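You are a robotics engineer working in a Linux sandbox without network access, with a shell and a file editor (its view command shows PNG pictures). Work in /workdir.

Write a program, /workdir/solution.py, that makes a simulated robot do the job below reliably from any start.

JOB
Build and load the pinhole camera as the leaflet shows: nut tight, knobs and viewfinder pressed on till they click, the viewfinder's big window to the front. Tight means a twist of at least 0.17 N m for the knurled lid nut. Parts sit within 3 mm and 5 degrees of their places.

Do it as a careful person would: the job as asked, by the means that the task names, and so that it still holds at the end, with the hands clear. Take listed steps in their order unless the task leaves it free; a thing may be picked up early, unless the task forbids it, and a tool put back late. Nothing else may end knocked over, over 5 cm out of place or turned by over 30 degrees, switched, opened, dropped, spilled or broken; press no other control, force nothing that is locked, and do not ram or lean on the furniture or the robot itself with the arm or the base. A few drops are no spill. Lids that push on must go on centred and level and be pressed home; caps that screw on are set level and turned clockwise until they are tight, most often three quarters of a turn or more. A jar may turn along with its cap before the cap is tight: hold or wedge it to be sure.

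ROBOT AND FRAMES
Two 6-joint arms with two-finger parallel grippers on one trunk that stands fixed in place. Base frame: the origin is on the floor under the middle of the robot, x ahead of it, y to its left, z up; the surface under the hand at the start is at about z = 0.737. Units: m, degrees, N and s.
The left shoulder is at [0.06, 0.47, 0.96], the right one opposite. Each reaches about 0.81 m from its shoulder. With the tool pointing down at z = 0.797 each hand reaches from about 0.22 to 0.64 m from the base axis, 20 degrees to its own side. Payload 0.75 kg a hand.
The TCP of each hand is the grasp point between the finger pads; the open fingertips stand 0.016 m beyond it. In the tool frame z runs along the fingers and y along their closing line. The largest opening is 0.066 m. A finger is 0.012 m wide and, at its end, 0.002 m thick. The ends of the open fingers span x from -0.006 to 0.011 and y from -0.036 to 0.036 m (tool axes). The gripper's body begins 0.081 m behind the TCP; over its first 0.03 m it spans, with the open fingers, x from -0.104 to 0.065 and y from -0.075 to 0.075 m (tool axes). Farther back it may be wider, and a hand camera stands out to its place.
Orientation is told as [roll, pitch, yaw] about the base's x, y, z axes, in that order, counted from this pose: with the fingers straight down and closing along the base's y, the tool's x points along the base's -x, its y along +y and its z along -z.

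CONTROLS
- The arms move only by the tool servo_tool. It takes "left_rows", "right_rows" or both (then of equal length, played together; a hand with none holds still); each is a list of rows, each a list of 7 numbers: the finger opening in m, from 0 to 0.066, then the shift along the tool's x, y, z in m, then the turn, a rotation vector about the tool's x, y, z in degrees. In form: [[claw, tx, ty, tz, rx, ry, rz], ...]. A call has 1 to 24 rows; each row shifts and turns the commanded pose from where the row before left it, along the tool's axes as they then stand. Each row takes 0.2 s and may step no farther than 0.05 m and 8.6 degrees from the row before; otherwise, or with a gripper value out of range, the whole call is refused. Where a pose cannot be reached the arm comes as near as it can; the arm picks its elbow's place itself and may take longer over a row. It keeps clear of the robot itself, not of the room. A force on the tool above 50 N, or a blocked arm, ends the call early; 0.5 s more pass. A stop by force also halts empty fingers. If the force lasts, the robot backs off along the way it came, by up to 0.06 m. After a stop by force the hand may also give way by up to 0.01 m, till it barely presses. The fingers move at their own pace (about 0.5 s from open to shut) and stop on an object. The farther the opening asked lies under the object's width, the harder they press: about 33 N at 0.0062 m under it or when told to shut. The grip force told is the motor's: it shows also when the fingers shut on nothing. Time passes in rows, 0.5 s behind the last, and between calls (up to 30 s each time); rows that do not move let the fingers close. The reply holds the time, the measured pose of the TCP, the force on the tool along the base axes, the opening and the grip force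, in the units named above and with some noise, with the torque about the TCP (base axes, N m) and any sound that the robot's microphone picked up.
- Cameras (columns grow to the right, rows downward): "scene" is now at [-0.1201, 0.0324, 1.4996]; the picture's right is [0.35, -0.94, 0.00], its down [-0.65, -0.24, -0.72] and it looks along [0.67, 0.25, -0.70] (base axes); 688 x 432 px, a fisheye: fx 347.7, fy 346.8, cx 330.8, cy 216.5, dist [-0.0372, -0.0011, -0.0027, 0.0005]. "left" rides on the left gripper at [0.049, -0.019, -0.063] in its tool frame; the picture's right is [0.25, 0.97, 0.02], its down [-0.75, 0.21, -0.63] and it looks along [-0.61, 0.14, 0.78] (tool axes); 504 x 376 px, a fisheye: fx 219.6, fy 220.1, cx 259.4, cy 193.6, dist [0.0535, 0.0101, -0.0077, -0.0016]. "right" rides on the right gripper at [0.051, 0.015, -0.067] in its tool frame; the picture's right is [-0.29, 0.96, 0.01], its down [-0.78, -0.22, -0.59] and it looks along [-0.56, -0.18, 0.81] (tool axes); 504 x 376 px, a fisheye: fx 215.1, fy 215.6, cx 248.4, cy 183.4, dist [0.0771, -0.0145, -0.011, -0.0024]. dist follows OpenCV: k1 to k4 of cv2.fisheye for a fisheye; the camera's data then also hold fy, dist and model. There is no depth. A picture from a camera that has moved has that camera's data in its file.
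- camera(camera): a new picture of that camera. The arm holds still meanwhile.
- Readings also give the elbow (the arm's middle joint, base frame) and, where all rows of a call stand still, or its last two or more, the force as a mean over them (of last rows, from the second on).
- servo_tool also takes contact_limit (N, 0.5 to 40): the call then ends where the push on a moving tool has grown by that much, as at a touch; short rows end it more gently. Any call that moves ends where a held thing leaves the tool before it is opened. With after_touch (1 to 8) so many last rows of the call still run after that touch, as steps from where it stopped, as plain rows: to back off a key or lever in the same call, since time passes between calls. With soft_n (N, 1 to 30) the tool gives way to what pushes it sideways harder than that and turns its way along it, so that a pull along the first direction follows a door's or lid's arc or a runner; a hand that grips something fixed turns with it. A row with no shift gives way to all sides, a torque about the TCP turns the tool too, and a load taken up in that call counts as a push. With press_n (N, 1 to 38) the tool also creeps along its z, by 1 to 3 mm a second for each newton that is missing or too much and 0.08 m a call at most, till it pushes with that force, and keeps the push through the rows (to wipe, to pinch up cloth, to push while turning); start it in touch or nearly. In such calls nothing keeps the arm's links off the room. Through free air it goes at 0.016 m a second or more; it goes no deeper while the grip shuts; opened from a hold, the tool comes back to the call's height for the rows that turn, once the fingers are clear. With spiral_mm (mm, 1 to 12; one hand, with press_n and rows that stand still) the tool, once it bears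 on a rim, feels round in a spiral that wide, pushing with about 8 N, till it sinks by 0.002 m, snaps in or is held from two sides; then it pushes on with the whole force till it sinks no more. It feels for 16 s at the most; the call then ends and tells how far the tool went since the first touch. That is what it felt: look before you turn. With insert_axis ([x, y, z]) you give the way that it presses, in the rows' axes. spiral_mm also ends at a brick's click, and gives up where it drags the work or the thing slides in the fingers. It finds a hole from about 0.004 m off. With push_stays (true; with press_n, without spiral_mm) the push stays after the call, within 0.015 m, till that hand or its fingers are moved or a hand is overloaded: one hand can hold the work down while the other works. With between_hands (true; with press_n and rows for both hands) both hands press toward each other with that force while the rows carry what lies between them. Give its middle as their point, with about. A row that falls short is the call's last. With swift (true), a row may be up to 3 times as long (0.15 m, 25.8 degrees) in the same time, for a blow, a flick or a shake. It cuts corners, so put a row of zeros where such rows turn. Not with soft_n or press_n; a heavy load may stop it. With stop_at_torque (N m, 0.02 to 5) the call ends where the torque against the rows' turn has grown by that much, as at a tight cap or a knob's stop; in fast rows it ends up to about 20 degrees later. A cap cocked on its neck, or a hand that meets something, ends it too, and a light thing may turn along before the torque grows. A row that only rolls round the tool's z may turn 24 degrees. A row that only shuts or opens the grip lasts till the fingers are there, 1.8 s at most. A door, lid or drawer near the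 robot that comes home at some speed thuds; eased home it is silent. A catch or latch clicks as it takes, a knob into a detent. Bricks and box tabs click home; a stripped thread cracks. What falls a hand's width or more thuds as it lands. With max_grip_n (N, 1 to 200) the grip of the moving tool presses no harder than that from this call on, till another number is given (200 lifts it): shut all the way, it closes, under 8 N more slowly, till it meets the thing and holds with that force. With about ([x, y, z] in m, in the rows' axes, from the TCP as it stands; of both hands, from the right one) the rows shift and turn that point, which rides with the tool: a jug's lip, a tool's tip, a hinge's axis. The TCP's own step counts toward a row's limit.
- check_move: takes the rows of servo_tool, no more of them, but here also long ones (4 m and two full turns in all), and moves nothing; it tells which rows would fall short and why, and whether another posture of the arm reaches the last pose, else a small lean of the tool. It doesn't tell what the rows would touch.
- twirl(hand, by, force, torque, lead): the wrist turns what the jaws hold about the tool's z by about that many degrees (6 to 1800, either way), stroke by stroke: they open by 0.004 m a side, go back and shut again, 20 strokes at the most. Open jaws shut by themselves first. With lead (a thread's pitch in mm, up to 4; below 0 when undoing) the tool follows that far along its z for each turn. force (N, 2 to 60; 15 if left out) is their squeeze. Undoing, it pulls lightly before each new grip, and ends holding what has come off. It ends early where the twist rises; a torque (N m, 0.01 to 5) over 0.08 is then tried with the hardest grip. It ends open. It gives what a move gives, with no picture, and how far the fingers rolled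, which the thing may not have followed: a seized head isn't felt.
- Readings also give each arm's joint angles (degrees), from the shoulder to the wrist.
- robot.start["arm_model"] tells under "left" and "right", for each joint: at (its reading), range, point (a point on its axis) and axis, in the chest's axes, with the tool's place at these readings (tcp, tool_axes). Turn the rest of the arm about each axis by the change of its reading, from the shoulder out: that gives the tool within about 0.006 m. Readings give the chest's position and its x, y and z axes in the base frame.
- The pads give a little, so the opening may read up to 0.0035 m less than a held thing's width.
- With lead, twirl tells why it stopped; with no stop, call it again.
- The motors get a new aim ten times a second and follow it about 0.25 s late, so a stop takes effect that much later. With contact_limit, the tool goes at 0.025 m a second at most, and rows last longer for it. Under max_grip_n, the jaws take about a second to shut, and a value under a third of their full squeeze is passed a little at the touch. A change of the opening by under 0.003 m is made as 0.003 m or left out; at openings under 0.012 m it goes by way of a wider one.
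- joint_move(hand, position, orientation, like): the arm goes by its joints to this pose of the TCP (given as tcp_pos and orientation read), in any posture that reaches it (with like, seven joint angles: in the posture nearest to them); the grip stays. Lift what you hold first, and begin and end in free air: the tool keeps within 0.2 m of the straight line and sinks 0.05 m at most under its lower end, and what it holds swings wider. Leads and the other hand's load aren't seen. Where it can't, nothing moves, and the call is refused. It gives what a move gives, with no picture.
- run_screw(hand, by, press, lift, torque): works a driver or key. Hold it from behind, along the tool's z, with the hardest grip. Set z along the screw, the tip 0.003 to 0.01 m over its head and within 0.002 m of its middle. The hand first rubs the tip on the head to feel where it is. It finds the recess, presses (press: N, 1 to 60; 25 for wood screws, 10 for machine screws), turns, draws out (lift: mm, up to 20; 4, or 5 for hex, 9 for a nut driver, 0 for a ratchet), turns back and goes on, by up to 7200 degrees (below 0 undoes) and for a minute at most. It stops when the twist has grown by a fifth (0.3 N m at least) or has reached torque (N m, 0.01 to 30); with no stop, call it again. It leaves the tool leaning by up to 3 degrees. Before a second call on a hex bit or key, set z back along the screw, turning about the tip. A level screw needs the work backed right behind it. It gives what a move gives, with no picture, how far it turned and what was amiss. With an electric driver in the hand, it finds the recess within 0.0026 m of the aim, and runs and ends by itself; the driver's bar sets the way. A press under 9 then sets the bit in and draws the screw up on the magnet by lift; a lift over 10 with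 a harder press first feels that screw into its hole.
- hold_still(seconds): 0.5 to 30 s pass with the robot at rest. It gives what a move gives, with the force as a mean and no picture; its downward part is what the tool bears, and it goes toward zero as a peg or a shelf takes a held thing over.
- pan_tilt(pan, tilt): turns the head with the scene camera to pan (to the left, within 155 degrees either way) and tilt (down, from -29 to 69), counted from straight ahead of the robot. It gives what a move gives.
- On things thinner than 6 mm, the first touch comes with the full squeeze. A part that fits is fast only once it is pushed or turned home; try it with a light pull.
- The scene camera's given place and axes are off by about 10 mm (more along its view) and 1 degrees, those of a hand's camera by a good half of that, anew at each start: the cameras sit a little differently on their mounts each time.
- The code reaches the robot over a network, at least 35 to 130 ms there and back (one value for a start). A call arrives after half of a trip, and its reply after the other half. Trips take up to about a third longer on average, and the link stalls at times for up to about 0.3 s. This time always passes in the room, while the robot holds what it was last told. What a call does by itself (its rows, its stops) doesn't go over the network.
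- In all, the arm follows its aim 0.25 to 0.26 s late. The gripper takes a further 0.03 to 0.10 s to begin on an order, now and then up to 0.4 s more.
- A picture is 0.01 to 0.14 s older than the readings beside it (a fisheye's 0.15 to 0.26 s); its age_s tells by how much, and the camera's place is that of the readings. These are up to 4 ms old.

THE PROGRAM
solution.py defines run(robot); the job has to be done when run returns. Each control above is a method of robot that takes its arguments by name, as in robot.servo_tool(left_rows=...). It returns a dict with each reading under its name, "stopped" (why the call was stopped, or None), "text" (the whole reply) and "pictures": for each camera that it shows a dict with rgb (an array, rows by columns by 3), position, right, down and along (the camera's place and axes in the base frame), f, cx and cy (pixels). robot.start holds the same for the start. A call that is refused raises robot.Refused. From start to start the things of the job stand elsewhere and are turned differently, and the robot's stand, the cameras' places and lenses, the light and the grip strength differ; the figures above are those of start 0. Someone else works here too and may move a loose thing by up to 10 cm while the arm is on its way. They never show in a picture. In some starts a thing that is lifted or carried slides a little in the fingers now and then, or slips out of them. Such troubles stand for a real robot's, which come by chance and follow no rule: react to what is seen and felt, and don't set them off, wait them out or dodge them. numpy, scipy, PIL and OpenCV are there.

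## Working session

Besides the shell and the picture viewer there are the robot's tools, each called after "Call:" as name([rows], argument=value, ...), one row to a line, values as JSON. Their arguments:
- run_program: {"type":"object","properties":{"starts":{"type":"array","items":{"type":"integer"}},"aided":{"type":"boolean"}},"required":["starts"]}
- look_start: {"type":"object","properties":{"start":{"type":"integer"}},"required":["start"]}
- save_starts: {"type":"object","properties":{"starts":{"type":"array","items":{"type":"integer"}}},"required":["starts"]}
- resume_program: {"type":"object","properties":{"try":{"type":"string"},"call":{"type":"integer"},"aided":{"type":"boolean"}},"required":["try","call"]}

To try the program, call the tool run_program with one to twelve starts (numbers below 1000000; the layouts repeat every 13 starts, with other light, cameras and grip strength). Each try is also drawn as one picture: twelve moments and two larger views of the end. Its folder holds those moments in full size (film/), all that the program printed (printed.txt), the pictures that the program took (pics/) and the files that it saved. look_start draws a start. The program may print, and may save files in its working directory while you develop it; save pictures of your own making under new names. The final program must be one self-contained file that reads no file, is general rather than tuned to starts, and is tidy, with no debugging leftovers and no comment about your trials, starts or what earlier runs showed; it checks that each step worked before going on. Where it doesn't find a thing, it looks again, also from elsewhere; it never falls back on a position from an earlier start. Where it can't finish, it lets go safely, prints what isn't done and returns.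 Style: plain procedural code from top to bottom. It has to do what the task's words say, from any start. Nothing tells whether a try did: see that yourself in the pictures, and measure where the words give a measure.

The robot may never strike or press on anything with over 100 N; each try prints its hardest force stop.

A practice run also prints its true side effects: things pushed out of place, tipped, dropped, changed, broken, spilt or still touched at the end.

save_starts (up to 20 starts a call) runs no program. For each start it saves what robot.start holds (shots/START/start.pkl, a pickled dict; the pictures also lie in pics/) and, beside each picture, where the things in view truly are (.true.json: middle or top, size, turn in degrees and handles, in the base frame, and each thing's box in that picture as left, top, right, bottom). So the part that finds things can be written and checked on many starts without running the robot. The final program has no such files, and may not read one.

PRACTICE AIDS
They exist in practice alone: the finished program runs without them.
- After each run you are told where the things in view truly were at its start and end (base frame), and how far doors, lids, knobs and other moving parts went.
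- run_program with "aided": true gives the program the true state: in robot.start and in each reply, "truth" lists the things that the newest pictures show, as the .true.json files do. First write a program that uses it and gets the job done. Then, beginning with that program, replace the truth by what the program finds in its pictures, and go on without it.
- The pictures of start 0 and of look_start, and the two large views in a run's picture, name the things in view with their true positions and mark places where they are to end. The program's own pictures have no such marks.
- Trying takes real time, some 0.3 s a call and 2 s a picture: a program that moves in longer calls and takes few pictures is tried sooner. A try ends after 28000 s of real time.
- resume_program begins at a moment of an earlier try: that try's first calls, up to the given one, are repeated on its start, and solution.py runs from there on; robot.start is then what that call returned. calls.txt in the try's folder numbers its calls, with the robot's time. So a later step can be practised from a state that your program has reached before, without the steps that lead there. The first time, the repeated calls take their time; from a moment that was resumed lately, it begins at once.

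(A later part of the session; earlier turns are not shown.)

```bash
cd /workdir && cat src/d_arm.py src/f_space.py
```

```text
# ---------------------------------------------------------------- the arms' kinematics

SIDE = {"left": -1, "right": 1}
SHOULDER = {"left": np.array([0.06, 0.47, 0.96]), "right": np.array([0.06, -0.47, 0.96])}
UPPER_ARM = np.array([0.05955, 0, 0.3])
FOREARM = 0.3
WRIST = 0.1997
LOWEST = np.array([-100, -60, 27, -168, 12, -168]) * DEG
HIGHEST = np.array([100, 66, 150, 168, 120, 168]) * DEG
SAG = np.array([0, 1.5, 0.3, 0, 0, 0]) * DEG              # how far a joint rests from its aim, at half a metre's reach
PLAY = np.array([0.17, 1.1, 0.4, 0.17, 0.17, 0.15]) * DEG   # how far its aim must lead before it moves
IDLE_TORQUES = np.array([0, 0.8, 0])
STIFFNESS = np.array([120, 150, 250, 60, 60, 16.0])         # N m per radian


def arm_frames(hand, q):
    """Pose of each joint and of the tool, and the joints' axes."""
    s = SIDE[hand]
    steps = ((SHOULDER[hand], s * Z, q[0]), (0 * X, Y, q[1]), (UPPER_ARM, Y, q[2] - np.pi / 2),
             (FOREARM * X, s * X, q[3]), (0 * X, Y, q[4]), (0 * X, s * X, q[5]), (WRIST * X, Y, np.pi / 2))
    pose, poses, axes = np.eye(4), [], []
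    for link, axis, angle in steps:
        joint = turn(axis * angle)
        joint[:3, 3] = link
        pose = pose @ joint
        poses.append(pose)
        axes.append(pose[:3, :3] @ axis)
    return poses, np.array(axes[:6])


def arm_pose(hand, q):
    return arm_frames(hand, q)[0][-1]


def arm_jacobian(hand, q, point=(0, 0, 0)):
    """Motion of a point of the tool (given in tool axes) and the tool's turn, per joint."""
    poses, axes = arm_frames(hand, q)
    levers = apply(poses[-1], point) - np.array([p[:3, 3] for p in poses[:6]])
    return np.vstack([np.cross(axes, levers).T, axes.T])


def arm_angles(hand, pose):
    """Joint angles for a tool pose, or None beyond the arm's length."""
    wrist = pose[:3, 3] - WRIST * pose[:3, 2] - SHOULDER[hand]
    far, upper = length(wrist), length(UPPER_ARM)
    if not 0.1 < far < upper + FOREARM:
        return None
    from_up = np.arccos(wrist[2] / far)
    shoulder = from_up - np.arccos((upper ** 2 + far ** 2 - FOREARM ** 2) / (2 * upper * far)) - np.arctan2(*UPPER_ARM[::2])
    forearm = from_up + np.arccos((FOREARM ** 2 + far ** 2 - upper ** 2) / (2 * FOREARM * far))
    m = (turn(Z * heading(wrist)) @ turn(Y * (forearm - np.pi / 2))).T @ pose @ turn(-Y * np.pi / 2)
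    s = SIDE[hand]
    return np.array([s * heading(wrist), shoulder, forearm - shoulder, s * np.arctan2(m[1, 0], -m[2, 0]),
                     np.arccos(np.clip(m[0, 0], -1, 1)), s * np.arctan2(m[0, 1], m[0, 2])])


def angles_for(job, hand, pose, slack=0.0):
    """The joint readings that put the real tool at a pose, or None. slack widens the joints' ranges."""
    q = arm_angles(hand, pose)
    if q is None:
        return None
    q = wrap(q - job[hand]["offsets"])
    return q if np.all(q > LOWEST - slack) and np.all(q < HIGHEST + slack) else None


def tool_pose(job, hand, q=None):
    """Where the tool really is, by the calibrated arm."""
    return arm_pose(hand, (job[hand]["q"] if q is None else q) + job[hand]["offsets"])


# ---------------------------------------------------------------- moving soft joints with friction

def read_pose(reading, hand):
    pose = shift(reading[hand + "_tcp_pos"])
    pose[:3, :3] = Rotation.from_euler("xyz", reading[hand + "_orientation"], degrees=True).as_matrix() * (-1, 1, -1)
    return pose


def take_reading(job, reading):
    """Keep a reply's joint angles (refined by the finer TCP reading), openings, motor torques and sounds."""
    job["reading"] = reading
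    for hand in HANDS:
        arm = job[hand]
        q = np.delete(reading[hand + "_joint angles"], 2) * DEG
        weights = 1 / np.repeat([0.05 * MM, 0.03 * DEG], 3)
        slopes = arm_jacobian(hand, q) * weights[:, None]
        miss = gap(arm_pose(hand, q), read_pose(reading, hand)) * weights
        arm["q"] = q + np.linalg.solve(slopes.T @ slopes + np.eye(6) / (0.05 * DEG) ** 2, slopes.T @ miss)
        arm["width"] = reading[hand + "_grip_width"]
        arm["torques"] = arm_jacobian(hand, arm["q"], -WRIST * Z)[:3].T @ reading.get(hand + "_mean force", reading[hand + "_force"])
    job["sounds"] += reading.get("heard", "")
    return reading


def load_share(hand, q):
    """Sag and friction of the shoulder grow with the arm's reach."""
    share = np.ones(6)
    share[1] = length(apply(arm_pose(hand, q), -0.13 * Z)[:2] - SHOULDER[hand][:2]) / 0.5
    return share


def find_aim(job, hand):
    """After the robot has set its own aim, work out from the motor torques where that lies."""
    arm = job[hand]
    take_reading(job, job["robot"].servo_tool(**{hand + "_rows": [[arm["claw"], 0, 0, 0, 0, 0, 0]] * 5}))
    lead = -SAG * load_share(hand, arm["q"])
    lead[1:3] -= (arm["torques"][1:3] - IDLE_TORQUES[1:]) / STIFFNESS[1:3]
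    arm.update(lead=-SAG, aim_q=arm["q"] + lead, aim=arm_pose(hand, arm["q"] + lead))


def strained(job, hand):
    """Whether an arm's motors work against more than their friction and their load."""
    arm = job[hand]
    most = np.array([2.5, 5.8, 4.3]) * np.maximum(load_share(hand, arm["q"])[:3], 1) + np.array([0, 2.5, 1.5]) * (arm["holds"] == "body")
    return bool(np.any(np.abs(arm["torques"][:3] - IDLE_TORQUES) > most))


def send(job, hand, aims, pace=0.04, **options):
    """Lead the arm's aim through joint angles. Gives False if the call was cut short."""
    arm = job[hand]
    steps = []
    aim, last = arm["aim"], arm["aim_q"]
    for goal in aims:
        pieces = [arm_pose(hand, q) for q in np.linspace(last, goal, 7)]
        speed = 6 * np.abs([gap(a, b) for a, b in zip(pieces, pieces[1:])])
        count = max(np.linalg.norm(speed[:, :3], axis=1).max() / pace, np.linalg.norm(speed[:, 3:], axis=1).max() / min(8 * DEG, 8 * pace))
        for q in np.linspace(last, goal, int(count) + 2)[1:]:
            row = gap(np.eye(4), inv(aim) @ arm_pose(hand, q)) * (count > 0)
            row = np.concatenate([row[:3].round(4), (row[3:] / DEG).round(2)])
            aim = aim @ shift(row[:3]) @ turn(row[3:] * DEG)
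            steps.append(([float(arm["claw"]), *row.tolist()], aim, q))
        last = goal
    for first in range(0, len(steps), 24):
        chunk = steps[first:first + 24]
        reply = take_reading(job, job["robot"].servo_tool(**{hand + "_rows": [s[0] for s in chunk]}, **options))
        _, arm["aim"], arm["aim_q"] = chunk[-1]
        if reply["stopped"] or "out of reach" in reply["text"]:
            find_aim(job, hand)
            return False
    return True


def learn_leads(job, hand, before, goal, way):
    """Learn the joints' sag and friction and where their aims lie: by their misses if driven freely one way, else by their torques."""
    arm, share = job[hand], load_share(hand, goal)
    most = 0.8 * DEG + 0.15 * np.abs(goal - before)[:3].max()
    stuck = way * (arm["q"] - before) < 0.02 * DEG
    miss = (np.clip((goal - arm["q"]) / share, -most, most) + stuck * way * 0.02 * DEG) * (way != 0)
    turned_round = (way != arm["way"]) & (np.abs(goal - before) > 0.6 * DEG)
    widening = np.clip(arm["play"] + 0.15 * miss * way * turned_round, 0.6 * PLAY, 1.5 * PLAY) - arm["play"]
    felt = (arm["aim_q"] - arm["q"] + np.append(arm["torques"][:3] - IDLE_TORQUES, 0 * X) / STIFFNESS) / share
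    by_torque = (way == 0) & (SAG > 0) & (arm["holds"] != "body")
    lead = arm["lead"] + np.where(SAG > 0, 0.6, 0.8) * miss - widening * way + 0.3 * by_torque * (felt - arm["lead"])
    arm.update(play=arm["play"] + widening, lead=np.clip(lead, -1.3 * SAG - 0.3 * DEG, -0.7 * SAG + 0.3 * DEG))
    if np.any(lead != arm["lead"]):
        arm["aim_q"] = arm["aim_q"] - (lead - arm["lead"]) * share
        arm["aim"] = arm_pose(hand, arm["aim_q"])


def drive(job, hand, path, pace=0.04, joints=np.ones(6, bool), free=True):
    """Take some joints through a path, leading their aims by sag and friction; the others keep their aims.

    Gives False if the move was cut short or, where it was to end in free air, ends against something."""
    arm = job[hand]
    before = last = arm["q"]
    aims, way = [], arm["way"] * ~joints
    for q in path:
        moving = joints & (np.abs(q - last) > 0.03 * DEG)
        way, last = np.where(moving, np.sign(q - last), way), np.where(moving, q, last)
        lead = (arm["lead"] + way * arm["play"]) * load_share(hand, q)
        if len(path) > 1 and not aims:
            aims.append(np.where(joints, before + lead, arm["aim_q"]))
        aims.append(np.where(joints, q + lead, arm["aim_q"]))
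    went = send(job, hand, aims + [aims[-1]] * 3, pace) and not (free and strained(job, hand))
    if went:
        learn_leads(job, hand, before, last, way * joints * free)
    note("  STRAINED", hand, arm["torques"][:3]) if not went else None
    arm["way"] = way
    return went


def pause(job, hand, rows=1):
    return send(job, hand, [job[hand]["aim_q"]] * rows)


def relax(job, hand):
    """Let an arm rest where it is, pushing no way."""
    return drive(job, hand, [job[hand]["q"]], 0.01, free=False)


def set_claw(job, hand, opening, **options):
    job[hand]["claw"] = float(np.clip(opening, 0, OPEN))
    return send(job, hand, [job[hand]["aim_q"]] * 2, **options)


def glide(job, hand, goal, pace=0.02, free=True, start=None):
    """Move the tool along a straight line, from where it is unless another start is given."""
    start = tool_pose(job, hand) if start is None else start
    step = gap(start, goal)
    count = int(max(length(step[:3]) / 0.02, length(step[3:]) / (7 * DEG))) + 2
    path = [angles_for(job, hand, moved(start, step * k / count), 5 * DEG) for k in range(1, count + 1)]
    path = [q for q in path if q is not None]
    return bool(path) and drive(job, hand, path, pace, free=free)


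def landing(job, hand, goal, point):
    """For a point of the tool: its height over its goal, its miss if the shoulder alone lowered it, and its motion per joint."""
    miss = gap(tool_pose(job, hand) @ shift(point), goal @ shift(point))
    slopes = arm_jacobian(hand, job[hand]["q"] + job[hand]["offsets"], point)
    return -miss[2], miss - slopes[:, 1] * miss[2] / slopes[2, 1], slopes


def wrist_step(slopes, miss):
    """The step of the wrist's joints and the shoulder that makes up a miss in place and heading."""
    step = np.zeros(6)
    step[[1, 3, 4, 5]] = np.linalg.lstsq(slopes[np.ix_([0, 1, 2, 5], [1, 3, 4, 5])], miss[[0, 1, 2, 5]], rcond=0.01)[0]
    return step


def settle(job, hand, goal, point, within, over=0.0, leeway=1.5 * MM, tries=10):
    """Nudge the joints, last those of the wrist alone, till a point of the tool hangs at a height over where goal has it.

    The joints move in jerks, so the later tries make do with less."""
    for attempt, ease in enumerate(np.maximum(np.linspace(0.5, 2, tries + 1), 1)):
        height, miss, slopes = landing(job, hand, goal, point)
        step = wrist_step(slopes, miss)
        askew = length((miss - slopes @ step)[3:]) > 0.7 * DEG + 8 * within
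        level = abs(height - over) < min(ease * leeway, leeway + MM) and (over == 0 or job[hand]["way"][1] > 0)
        lift = over - height if over == 0 else over + 1.5 * leeway - height if height < over - 0.5 * leeway else min(over - height, -MM)
        if length(miss[:2]) < ease * within and abs(miss[5]) < 0.1 * DEG + 10 * ease * within and level and not askew:
            return True
        if askew:
            step = np.linalg.solve(slopes.T @ slopes + 1e-6 * np.eye(6), slopes.T @ miss)
        step[1] = (step[1] + lift / slopes[2, 1]) * (askew or not level)
        least = np.append(np.array([0.6 * MM] * 3 + [0.5 * within] * 2) / np.linalg.norm(slopes[:3, :5], axis=0), 0.2 * DEG)
        step = step * min(0.85, 4 * DEG / (np.abs(step).max() + 1e-9)) * (np.abs(step) > least)
        if attempt == tries or not drive(job, hand, [job[hand]["q"] + step], joints=step != 0):
            break
    return False


def sink(job, hand, depth):
    """Lower the tool with the shoulder alone. Where something stops it, it bears on that with half a newton per mm left."""
    arm = job[hand]
    step = np.eye(6)[1] * -depth / arm_jacobian(hand, arm["q"] + arm["offsets"])[2, 1]
    return drive(job, hand, [arm["q"] + step], 0.004, step != 0, False)
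# ---------------------------------------------------------------- keeping clear of things

def finger_skin():
    """Balls (x, y, z, radius) that cover one finger; y counts from its pad."""
    balls = []
    for back in np.array([0, 3, 7, 12, 18, 25, 35, 47, 60, 75.4]) * MM:
        corners = FINGER_TIP + (FINGER_ROOT - FINGER_TIP) * back / (75.4 * MM)
        corners[:, 0] = np.where(corners[:, 0] < 0, np.minimum(corners[:, 0], -6 * MM), np.maximum(corners[:, 0], 10 * MM))
        ring = np.vstack([corners, (corners + np.roll(corners, 1, 0)) / 2])
        balls += [(*point, 0.1 * back) for point in ring]
    return np.array(balls)


def ball_block(xs, ys, zs, radius):
    return np.array([(x, y, z, radius) for x in xs for y in ys for z in zs]) * MM


FINGER_SKIN = finger_skin()
HAND_SKIN = np.vstack([ball_block((-14, 14), range(-63, 64, 21), (-97, -122), 20),       # the fingers' rail
                       ball_block((-82, -50), (-10, 10), (-103, -132), 26),               # the block on its back
                       ball_block([45], (-12, 12), [-98], 22), ball_block([0], [0], (-160, -200), 48)])
PLATFORM = (0.2, 0.84)          # front and top of the plate that the arms stand on
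JOINT_LEVERS = (0.6, 0.6, 0.4, 0.25, 0.25, 0.1)
PARKED = np.array([0, -35, 110, 0, 95, 0]) * DEG


def hand_skin(job, hand, width):
    fingers = FINGER_SKIN + (0, width / 2, 0, 0)
    return np.vstack([fingers, fingers * (1, -1, 1, 1), HAND_SKIN, np.append(job[hand]["mount"][:3, 3], 20 * MM)])


def part_skin(job, name, pose, radius=0.0):
    points = job["shapes"][name]["edge_points"]
    points = apply(pose, points[::len(points) // 150 + 1])
    return np.column_stack([points, np.full(len(points), radius)])


def carried(pose, balls):
    return np.column_stack([apply(pose, balls[:, :3]), balls[:, 3]])


def arm_skin(job, hand, q):
    """Balls that cover the forearm, the hand and what it holds."""
    arm = job[hand]
    poses, _ = arm_frames(hand, q + arm["offsets"])
    balls = [carried(poses[-1], hand_skin(job, hand, arm["width"]))]
    balls.append(np.column_stack([np.linspace(poses[2][:3, 3], poses[3][:3, 3], 7), np.full(7, 45 * MM)]))
    if arm["holds"]:
        balls.append(part_skin(job, arm["holds"], poses[-1] @ arm["held"]))
    return np.vstack(balls)


def distance_to(shape, pose, points):
    """Signed distance of points from a shape."""
    local = np.abs(apply(inv(pose), points)[:, None] - shape["centres"])
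    flat = np.stack([np.hypot(local[..., 0], local[..., 1]), 0 * local[..., 1], local[..., 2]], -1)
    beyond = np.where(shape["round"][:, None], flat, local) - shape["halves"]
    return (np.linalg.norm(np.maximum(beyond, 0), axis=2) + np.minimum(beyond.max(2), 0)).min(1)


def room_clearance(job, balls):
    x, z, radius = balls[:, 0], balls[:, 2], balls[:, 3]
    return float((np.minimum(z - job["table"] - job["unknown_height"], np.maximum(x - PLATFORM[0], z - PLATFORM[1])) - radius).min())


def clearance(job, balls, ignore=()):
    """Least distance of balls from the things on the table, up to 4 cm."""
    least = 0.04
    for name, pose in job["places"].items():
        shape = job["shapes"][name]
        close = balls[np.linalg.norm(balls[:, :3] - apply(pose, shape["middle"]), axis=1) - balls[:, 3] < shape["radius"] + least]
        doubt = (0.01 if len(job["sightings"]) > 3 else 0.05) * (name == "leaflet")
        if name not in ignore and len(close):
            least = min(least, float((distance_to(shape, pose, close[:, :3]) - close[:, 3]).min()) - doubt)
    return least


def balls_apart(balls, others):
    return float((cdist(balls[:, :3], others[:, :3]) - balls[:, 3:] - others[:, 3]).min())


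def arms_apart(job, hand, q):
    """Least distance of an arm at some joint angles from the other arm."""
    return balls_apart(arm_skin(job, hand, q), arm_skin(job, OTHER[hand], job[OTHER[hand]]["q"]))


def arm_clearance(job, hand, q):
    """Least distance of an arm from the room, the things and the other arm."""
    balls = arm_skin(job, hand, q)
    return min(room_clearance(job, balls), clearance(job, balls), arms_apart(job, hand, q))


def is_clear(job, hand, a, b, ends, wanted):
    """Whether the joints can go straight from a to b with the wanted room, or near the path's ends with what these have."""
    for q in job["dice"].permutation(np.linspace(a, b, int(np.abs(b - a) @ JOINT_LEVERS / 0.022) + 2)):
        if arm_clearance(job, hand, q) < min(wanted, *(room - 3 * MM + 3 * wanted * np.abs(q - end) @ JOINT_LEVERS for end, room in ends)):
            return False
    return True


def raised(job, hand, q, height):
    """The joint angles with the wrist lifted, and drawn in where the arm is too short, the tool keeping its direction."""
    pose = tool_pose(job, hand, q)
    inward = unit((SHOULDER[hand] - pose[:3, 3]) * (1, 1, 0))
    for pull in (0, 0.15, 0.3, 0.5, 0.8):
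        lifted = angles_for(job, hand, shift(height * (Z + pull * inward)) @ pose, 3 * DEG)
        if lifted is not None and np.abs(lifted - q).max() < 60 * DEG and lifted[2] > min(q[2] - 2 * DEG, 42 * DEG):
            return lifted
    return q - np.array([0, 1.7 * height, 0, 0, 0, 0])


def withdrawn(job, hand, q, height, back, aside):
    """The joint angles with the hand drawn back toward its shoulder, lifted, and swung toward its own side."""
    pose = tool_pose(job, hand, q)
    nearer = angles_for(job, hand, shift(back * unit((SHOULDER[hand] + 0.2 * X - pose[:3, 3]) * (1, 1, 0))) @ pose, 3 * DEG)
    q = raised(job, hand, nearer if nearer is not None and np.abs(nearer - q).max() < 80 * DEG else q, height)
    return q - np.array([2 * aside, 0, 0, 0, 0, 0])


DETOURS = [(0.05, 0, 0), (0.1, 0, 0), (0.01, 0.06, 0), (0.01, 0, 0.05), (0.16, 0, 0), (0.05, 0.07, 0), (0.06, 0, 0.07),
           (0.03, 0.13, 0), (0.02, 0, 0.14), (0.1, 0.15, 0), (0.12, 0, 0.14), (0.06, 0.1, 0.15)]


def detours(job, hand, q, extra):
    """Postures to pass through on leaving or nearing one: drawn back in set ways, then some extra ones at random."""
    for detour in DETOURS:
        yield withdrawn(job, hand, q, *detour)
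    for _ in range(extra):
        yield np.clip(q + (job["dice"].normal(size=6) - np.eye(6)[1]) * (0.12, 0.12, 0.18, 0.1, 0.1, 0.1), LOWEST, HIGHEST)


def route(job, hand, goal):
    """A path to joint angles, higher or wider where the direct one passes close to something. None if all are blocked."""
    start = job[hand]["q"]
    ends = [(q, arm_clearance(job, hand, q)) for q in (start, goal)]
    for wanted, extra in ((0.035, 0), (0.02, 20), (0.008, 40)) if arms_apart(job, hand, goal) > 4 * MM else ():
        if is_clear(job, hand, start, goal, ends, wanted):
            return [(start + goal) / 2, goal]
        corners = ([], [])
        for pair in zip(detours(job, hand, start, extra), detours(job, hand, goal, extra)):
            for side, (end, corner) in enumerate(zip((start, goal), pair)):
                if is_clear(job, hand, end, corner, ends, wanted):
                    corners[side].append(corner)
                    for partner in corners[1 - side][:14]:
                        first, second = (partner, corner) if side else (corner, partner)
                        if is_clear(job, hand, first, second, ends, wanted):
                            return [first] * 3 + [second] * 3 + [(second + 2 * goal) / 3, goal]
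    note("  no path", hand)
    return None


def back_off(job, hand):
    """Draw an arm back a little from what it pushes against."""
    arm = job[hand]
    push = arm["aim_q"] - arm["lead"] - arm["q"]
    drive(job, hand, [arm["q"] - push * 0.015 / max(0.015, np.abs(push) @ JOINT_LEVERS)], 0.01, free=False)


def heave(job, hand, shoulder):
    """Raise the shoulder a little past an angle while the elbow lifts too, the tool keeping its direction, and let both rest."""
    q, tool = job[hand]["q"], tool_pose(job, hand)
    swung = tool_pose(job, hand, np.array([q[0], shoulder - 2.5 * DEG, q[2] - 2.5 * DEG, *q[3:]]))
    goal = angles_for(job, hand, shift(apply(swung - tool, -WRIST * Z)) @ tool, 5 * DEG)
    return goal is None or drive(job, hand, [(q + goal) / 2, goal], 0.008) and relax(job, hand)


def haul(job, hand, path):
    """Follow a path with the heavy body, in stairs: the friction of a shoulder that lifts over a slack elbow reads as a collision."""
    for start, end in zip([job[hand]["q"]] + path, path):
        stairs = int(np.ceil((start[1] - end[1]) / (6 * DEG)))
        for q in np.linspace(start, end, max(stairs, 1) + 1)[1:] if np.any(start != end) else ():
            if not ((stairs <= 0 or heave(job, hand, q[1])) and drive(job, hand, [q], 0.012)):
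                return False
    return True


def travel(job, hand, goal):
    """Take an arm to joint angles by a free path. Gives whether it got there."""
    path = None if goal is None else route(job, hand, goal)
    went = path is not None and (haul if job[hand]["holds"] == "body" else drive)(job, hand, path)
    if path and not went and strained(job, hand):
        back_off(job, hand)
    return went and (np.abs(job[hand]["q"] - goal) @ JOINT_LEVERS < 0.02 or drive(job, hand, [goal]))


def park(job, hand):
    return np.abs(job[hand]["q"] - PARKED).max() < 5 * DEG or travel(job, hand, PARKED)


def make_way(job, hand):
    """Park the other arm to leave the table to this one, which goes first if it blocks that."""
    return park(job, OTHER[hand]) or park(job, hand) and park(job, OTHER[hand])


# ---------------------------------------------------------------- choosing where to look from

def tool_axes(bearing, lean, spin):
    """The tool leaning from straight down toward a bearing, and spun about its own axis."""
    return turn(Z * bearing) @ turn(-Y * lean) @ turn(Z * spin) @ np.diag([-1.0, 1, -1, 1])


def hidden_by_things(job, eye, point, ignore):
    way = unit(point - eye)[None]
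    return any(cast(job["shapes"][name], apply(inv(pose), eye), way @ pose[:3, :3])[0][0] < length(point - eye) - 0.012
               for name, pose in job["places"].items() if name not in ignore)


def look_poses(job, hand, point, distance, slope, bearing, ignore, room):
    """Free postures, best first, that show a point from about a distance, looking down at about a slope and along a bearing."""
    mount = job[hand]["mount"]
    sight = unit(np.array([0.0, 0, 0.06]) - mount[:3, 3])
    outward = heading(point - SHOULDER[hand])
    options = []
    for lean, side in [(0, 0)] + [(a, b) for a in (15, 30, 45, 60, 75) for b in range(-90, 91, 30 if a < 40 else 15)]:
        for spin in range(-160, 161, 20 if lean < 20 else 40):
            axes = tool_axes(outward + side * DEG, lean * DEG, spin * DEG)
            way = axes[:3, :3] @ sight
            cost = 2 * abs(np.arcsin(-way[2]) - slope) + 0.2 * lean * DEG
            cost += 0 if bearing is None else 2.5 * np.cos(slope) * abs(wrap(heading(way) - bearing))
            for farther in (0, 0.03, 0.07) if cost < 2.5 else ():
                eye = point - way * (distance + farther)
                q = angles_for(job, hand, shift(eye - axes[:3, :3] @ mount[:3, 3]) @ axes)
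                if q is not None:
                    options.append((cost + 9 * farther + 0.1 * np.abs(q - job[hand]["q"]).max(), q, eye))
    for _, q, eye in sorted(options, key=lambda option: option[0]):
        if not hidden_by_things(job, eye, point, ignore) and arm_clearance(job, hand, q) >= room:
            if all(arms_apart(job, hand, q + np.eye(6)[1] * tilt * DEG) > room / 2 for tilt in (-2.5, 2.5)):   # the other may rise or sink
                yield q


def look_at(job, hand, point, distance, slope=55 * DEG, bearing=None, ignore=(), room=0.02):
    """Take a picture of a point with a hand's camera. None if the hand gets nowhere near."""
    for _ in range(2):
        for _, q in zip(range(4), look_poses(job, hand, point, distance, slope, bearing, ignore, room)):
            if travel(job, hand, q):
                return snap(job, hand)
        park(job, hand)
    return None


def nearest_first(point):
    """The hands, the one on a point's side first."""
    return HANDS if point[1] > 0 else HANDS[::-1]
```

```bash
cd /workdir && ./n 032_start59 75 260 | cut -c1-220 | head -120
```

```text
Traceback (most recent call last):
  File "/workdir/./n", line 4, in <module>
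    d=sorted(glob.glob('/workdir/runs/'+sys.argv[1].replace('_','_start')))[-1]
      ~~~~~~~~~~~~~~~~~~~~~~~~~~~~~~~~~~~~~~~~~~~~~~~~~~~~~~~~~~~~~~~~~~~~~^^^^
IndexError: list index out of range
```

```bash
cd /workdir && cat n && ./n 032_59 75 260 | cut -c1-220 | head -120
```

```text
#!/usr/bin/env python3
# ./n 019_5 [from [to [exclude-regex]]]
import sys,glob,re
d=sorted(glob.glob('/workdir/runs/'+sys.argv[1].replace('_','_start')))[-1]
A=sys.argv[2:]+[None]*3
def f(m):
    return '['+' '.join(('%.1f'%float(x)).replace('-0.0','0').replace('.0','') if re.match(r'^-?[\d.]+(e-?\d+)?$',x) else x for x in m.group(1).replace(',',' ').split())+']'
for l in open(d+'/notes.txt').read().split('\n'):
    k=l.split(' ')[0]
    if not k.isdigit() or "'taken'" in l or re.search(r"{'stops so far': '[^']*'}",l) or not int(A[0] or 0)<=int(k)<=int(A[1] or 1e9) or (A[2] and re.search(A[2],l)): continue
    print(re.sub(' +',' ',re.sub(r'\[([^\[\]]*)\]',f,l)))
if not A[1]: print(open(d+'/printed.txt').read(),end='')
75 spot [492 233 751.2] 42.3 1 ('finder', 0.71, 454, 1.0)
79 spot [567 -112 751.2] 39.3 1 ('nut', 0.82, 404, 1.0)
79 survey [] ['WRONG shutter 11 mm -179 deg' 'WRONG finder 6 mm -179 deg']
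79 bring body ['lid'] [-249.1 1.7 0 0 0 90.5]
79 move lid right 0.317 0.0765 right
84 place lid 0.258 560 [-1.1 5.6 -1.9] [0.9 1.1 -0.5]
84 forget lid None
105 spot [579.1 -1.7 831.2] 160 2 None
109 spot [561.4 -218.1 767.9] 89.8 2 None
114 spot [600 -238 751.2] 14.1 2 None
124 spot [678 23 751.2] 32.7 2 None
129 spot [579.1 -1.7 831.2] 160 2 None
137 spot [654 140 751.2] 13.1 2 None
143 spot [240 -121 751.2] 107 2 ('lid', 0.48, 5022, 1.0)
143 survey [] ['WRONG shutter 11 mm -179 deg' 'WRONG finder 6 mm -179 deg' 'WRONG lid 28 mm 0 deg']
143 bring body ['lid'] [-249.1 1.7 0 0 0 90.5]
143 move lid right 0.33 0.346 right
147 place lid 0.479 558 [1.4 -0.3 0.4] [1.5 0.3 0.1]
151 STRAINED right [-0.4 -5.8 -4.8]
151 down 0.326 [0.7 0]
153 closed lid 59.1 59.9 [-0.3 1.1 0.2]
160 bring body [] [-249.1 1.7 0 0 0 90.5]
160 move to [330 0] -75 58 ('right', 1.7, 45)
164 place body 0.835 1062 [-0.7 0.1 -0.4] [0.3 0 -0.2]
171 down -0.402 [-0.6 0.4]
173 closed body 5.4 6.42 [3.4 -0.1 0.7]
176 held body 0.869 316 [-0.5 0.1 0.1] [-0.3 -0.8 -0.6]
177 REPLY servo_tool {'stopped in row 10 (right hand)': 'the arm was blocked; the commanded pose is now the measured one'}
178 STRAINED right [0.2 -0.6 -1.8]
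179 REPLY servo_tool {'stopped in row 14 (right hand)': 'the arm was blocked; the commanded pose is now the measured one'}
180 STRAINED right [-0.1 -0.2 -0.7]
181 REPLY servo_tool {'stopped in row 15 (right hand)': 'the arm was blocked; the commanded pose is now the measured one'}
182 STRAINED right [0.3 -0.1 -1.4]
183 REPLY servo_tool {'stopped in row 14 (right hand)': 'the force on the tool passed its limit at 50 N (the readings are from after the stop); the commanded pose is now the measured one'}
184 STRAINED right [-0.2 0.1 -0.6]
185 REPLY servo_tool {'stopped in row 12 (right hand)': 'the force on the tool passed its limit at 50 N (the readings are from after the stop); the commanded pose is now the measured one'}
186 STRAINED right [0.1 0.3 -0.9]
187 REPLY servo_tool {'stopped in row 15 (right hand)': 'the force on the tool passed its limit at 50 N (the readings are from after the stop); the commanded pose is now the measured one'}
188 STRAINED right [0 0.4 -0.6]
189 REPLY servo_tool {'stopped in row 13 (right hand)': 'the arm was blocked; the commanded pose is now the measured one'}
190 STRAINED right [-0.1 0.6 -0.8]
191 REPLY servo_tool {'stopped in row 13 (right hand)': 'the arm was blocked; the commanded pose is now the measured one'}
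192 STRAINED right [0.1 0.7 -0.8]
225 bring body [] [-61.5 411.1 1.3 0.4 -0.1 -149.3]
225 move to [330 0] -75 58 ('right', 0.13, 0)
230 place body 0.28 1267 [-0.2 -4.6 -0.2] [-0.6 -0.5 9.4]
230 forget body None
253 spot [411 -424 751.2] 151 1 ('body', 0.96, 10132, 1.0)
253 survey [] ['WRONG shutter 11 mm -179 deg' 'WRONG finder 6 mm -179 deg' 'WRONG lid 23 mm 0 deg']
253 bring body [] [-62.8 415.4 1.5 0.1 0 -165.3]
253 move to [330 0] -75 58 ('right', 0.11, 0)
257 place body 0.885 1277 [0.1 0 -0.5] [-0.1 0.3 0]
```

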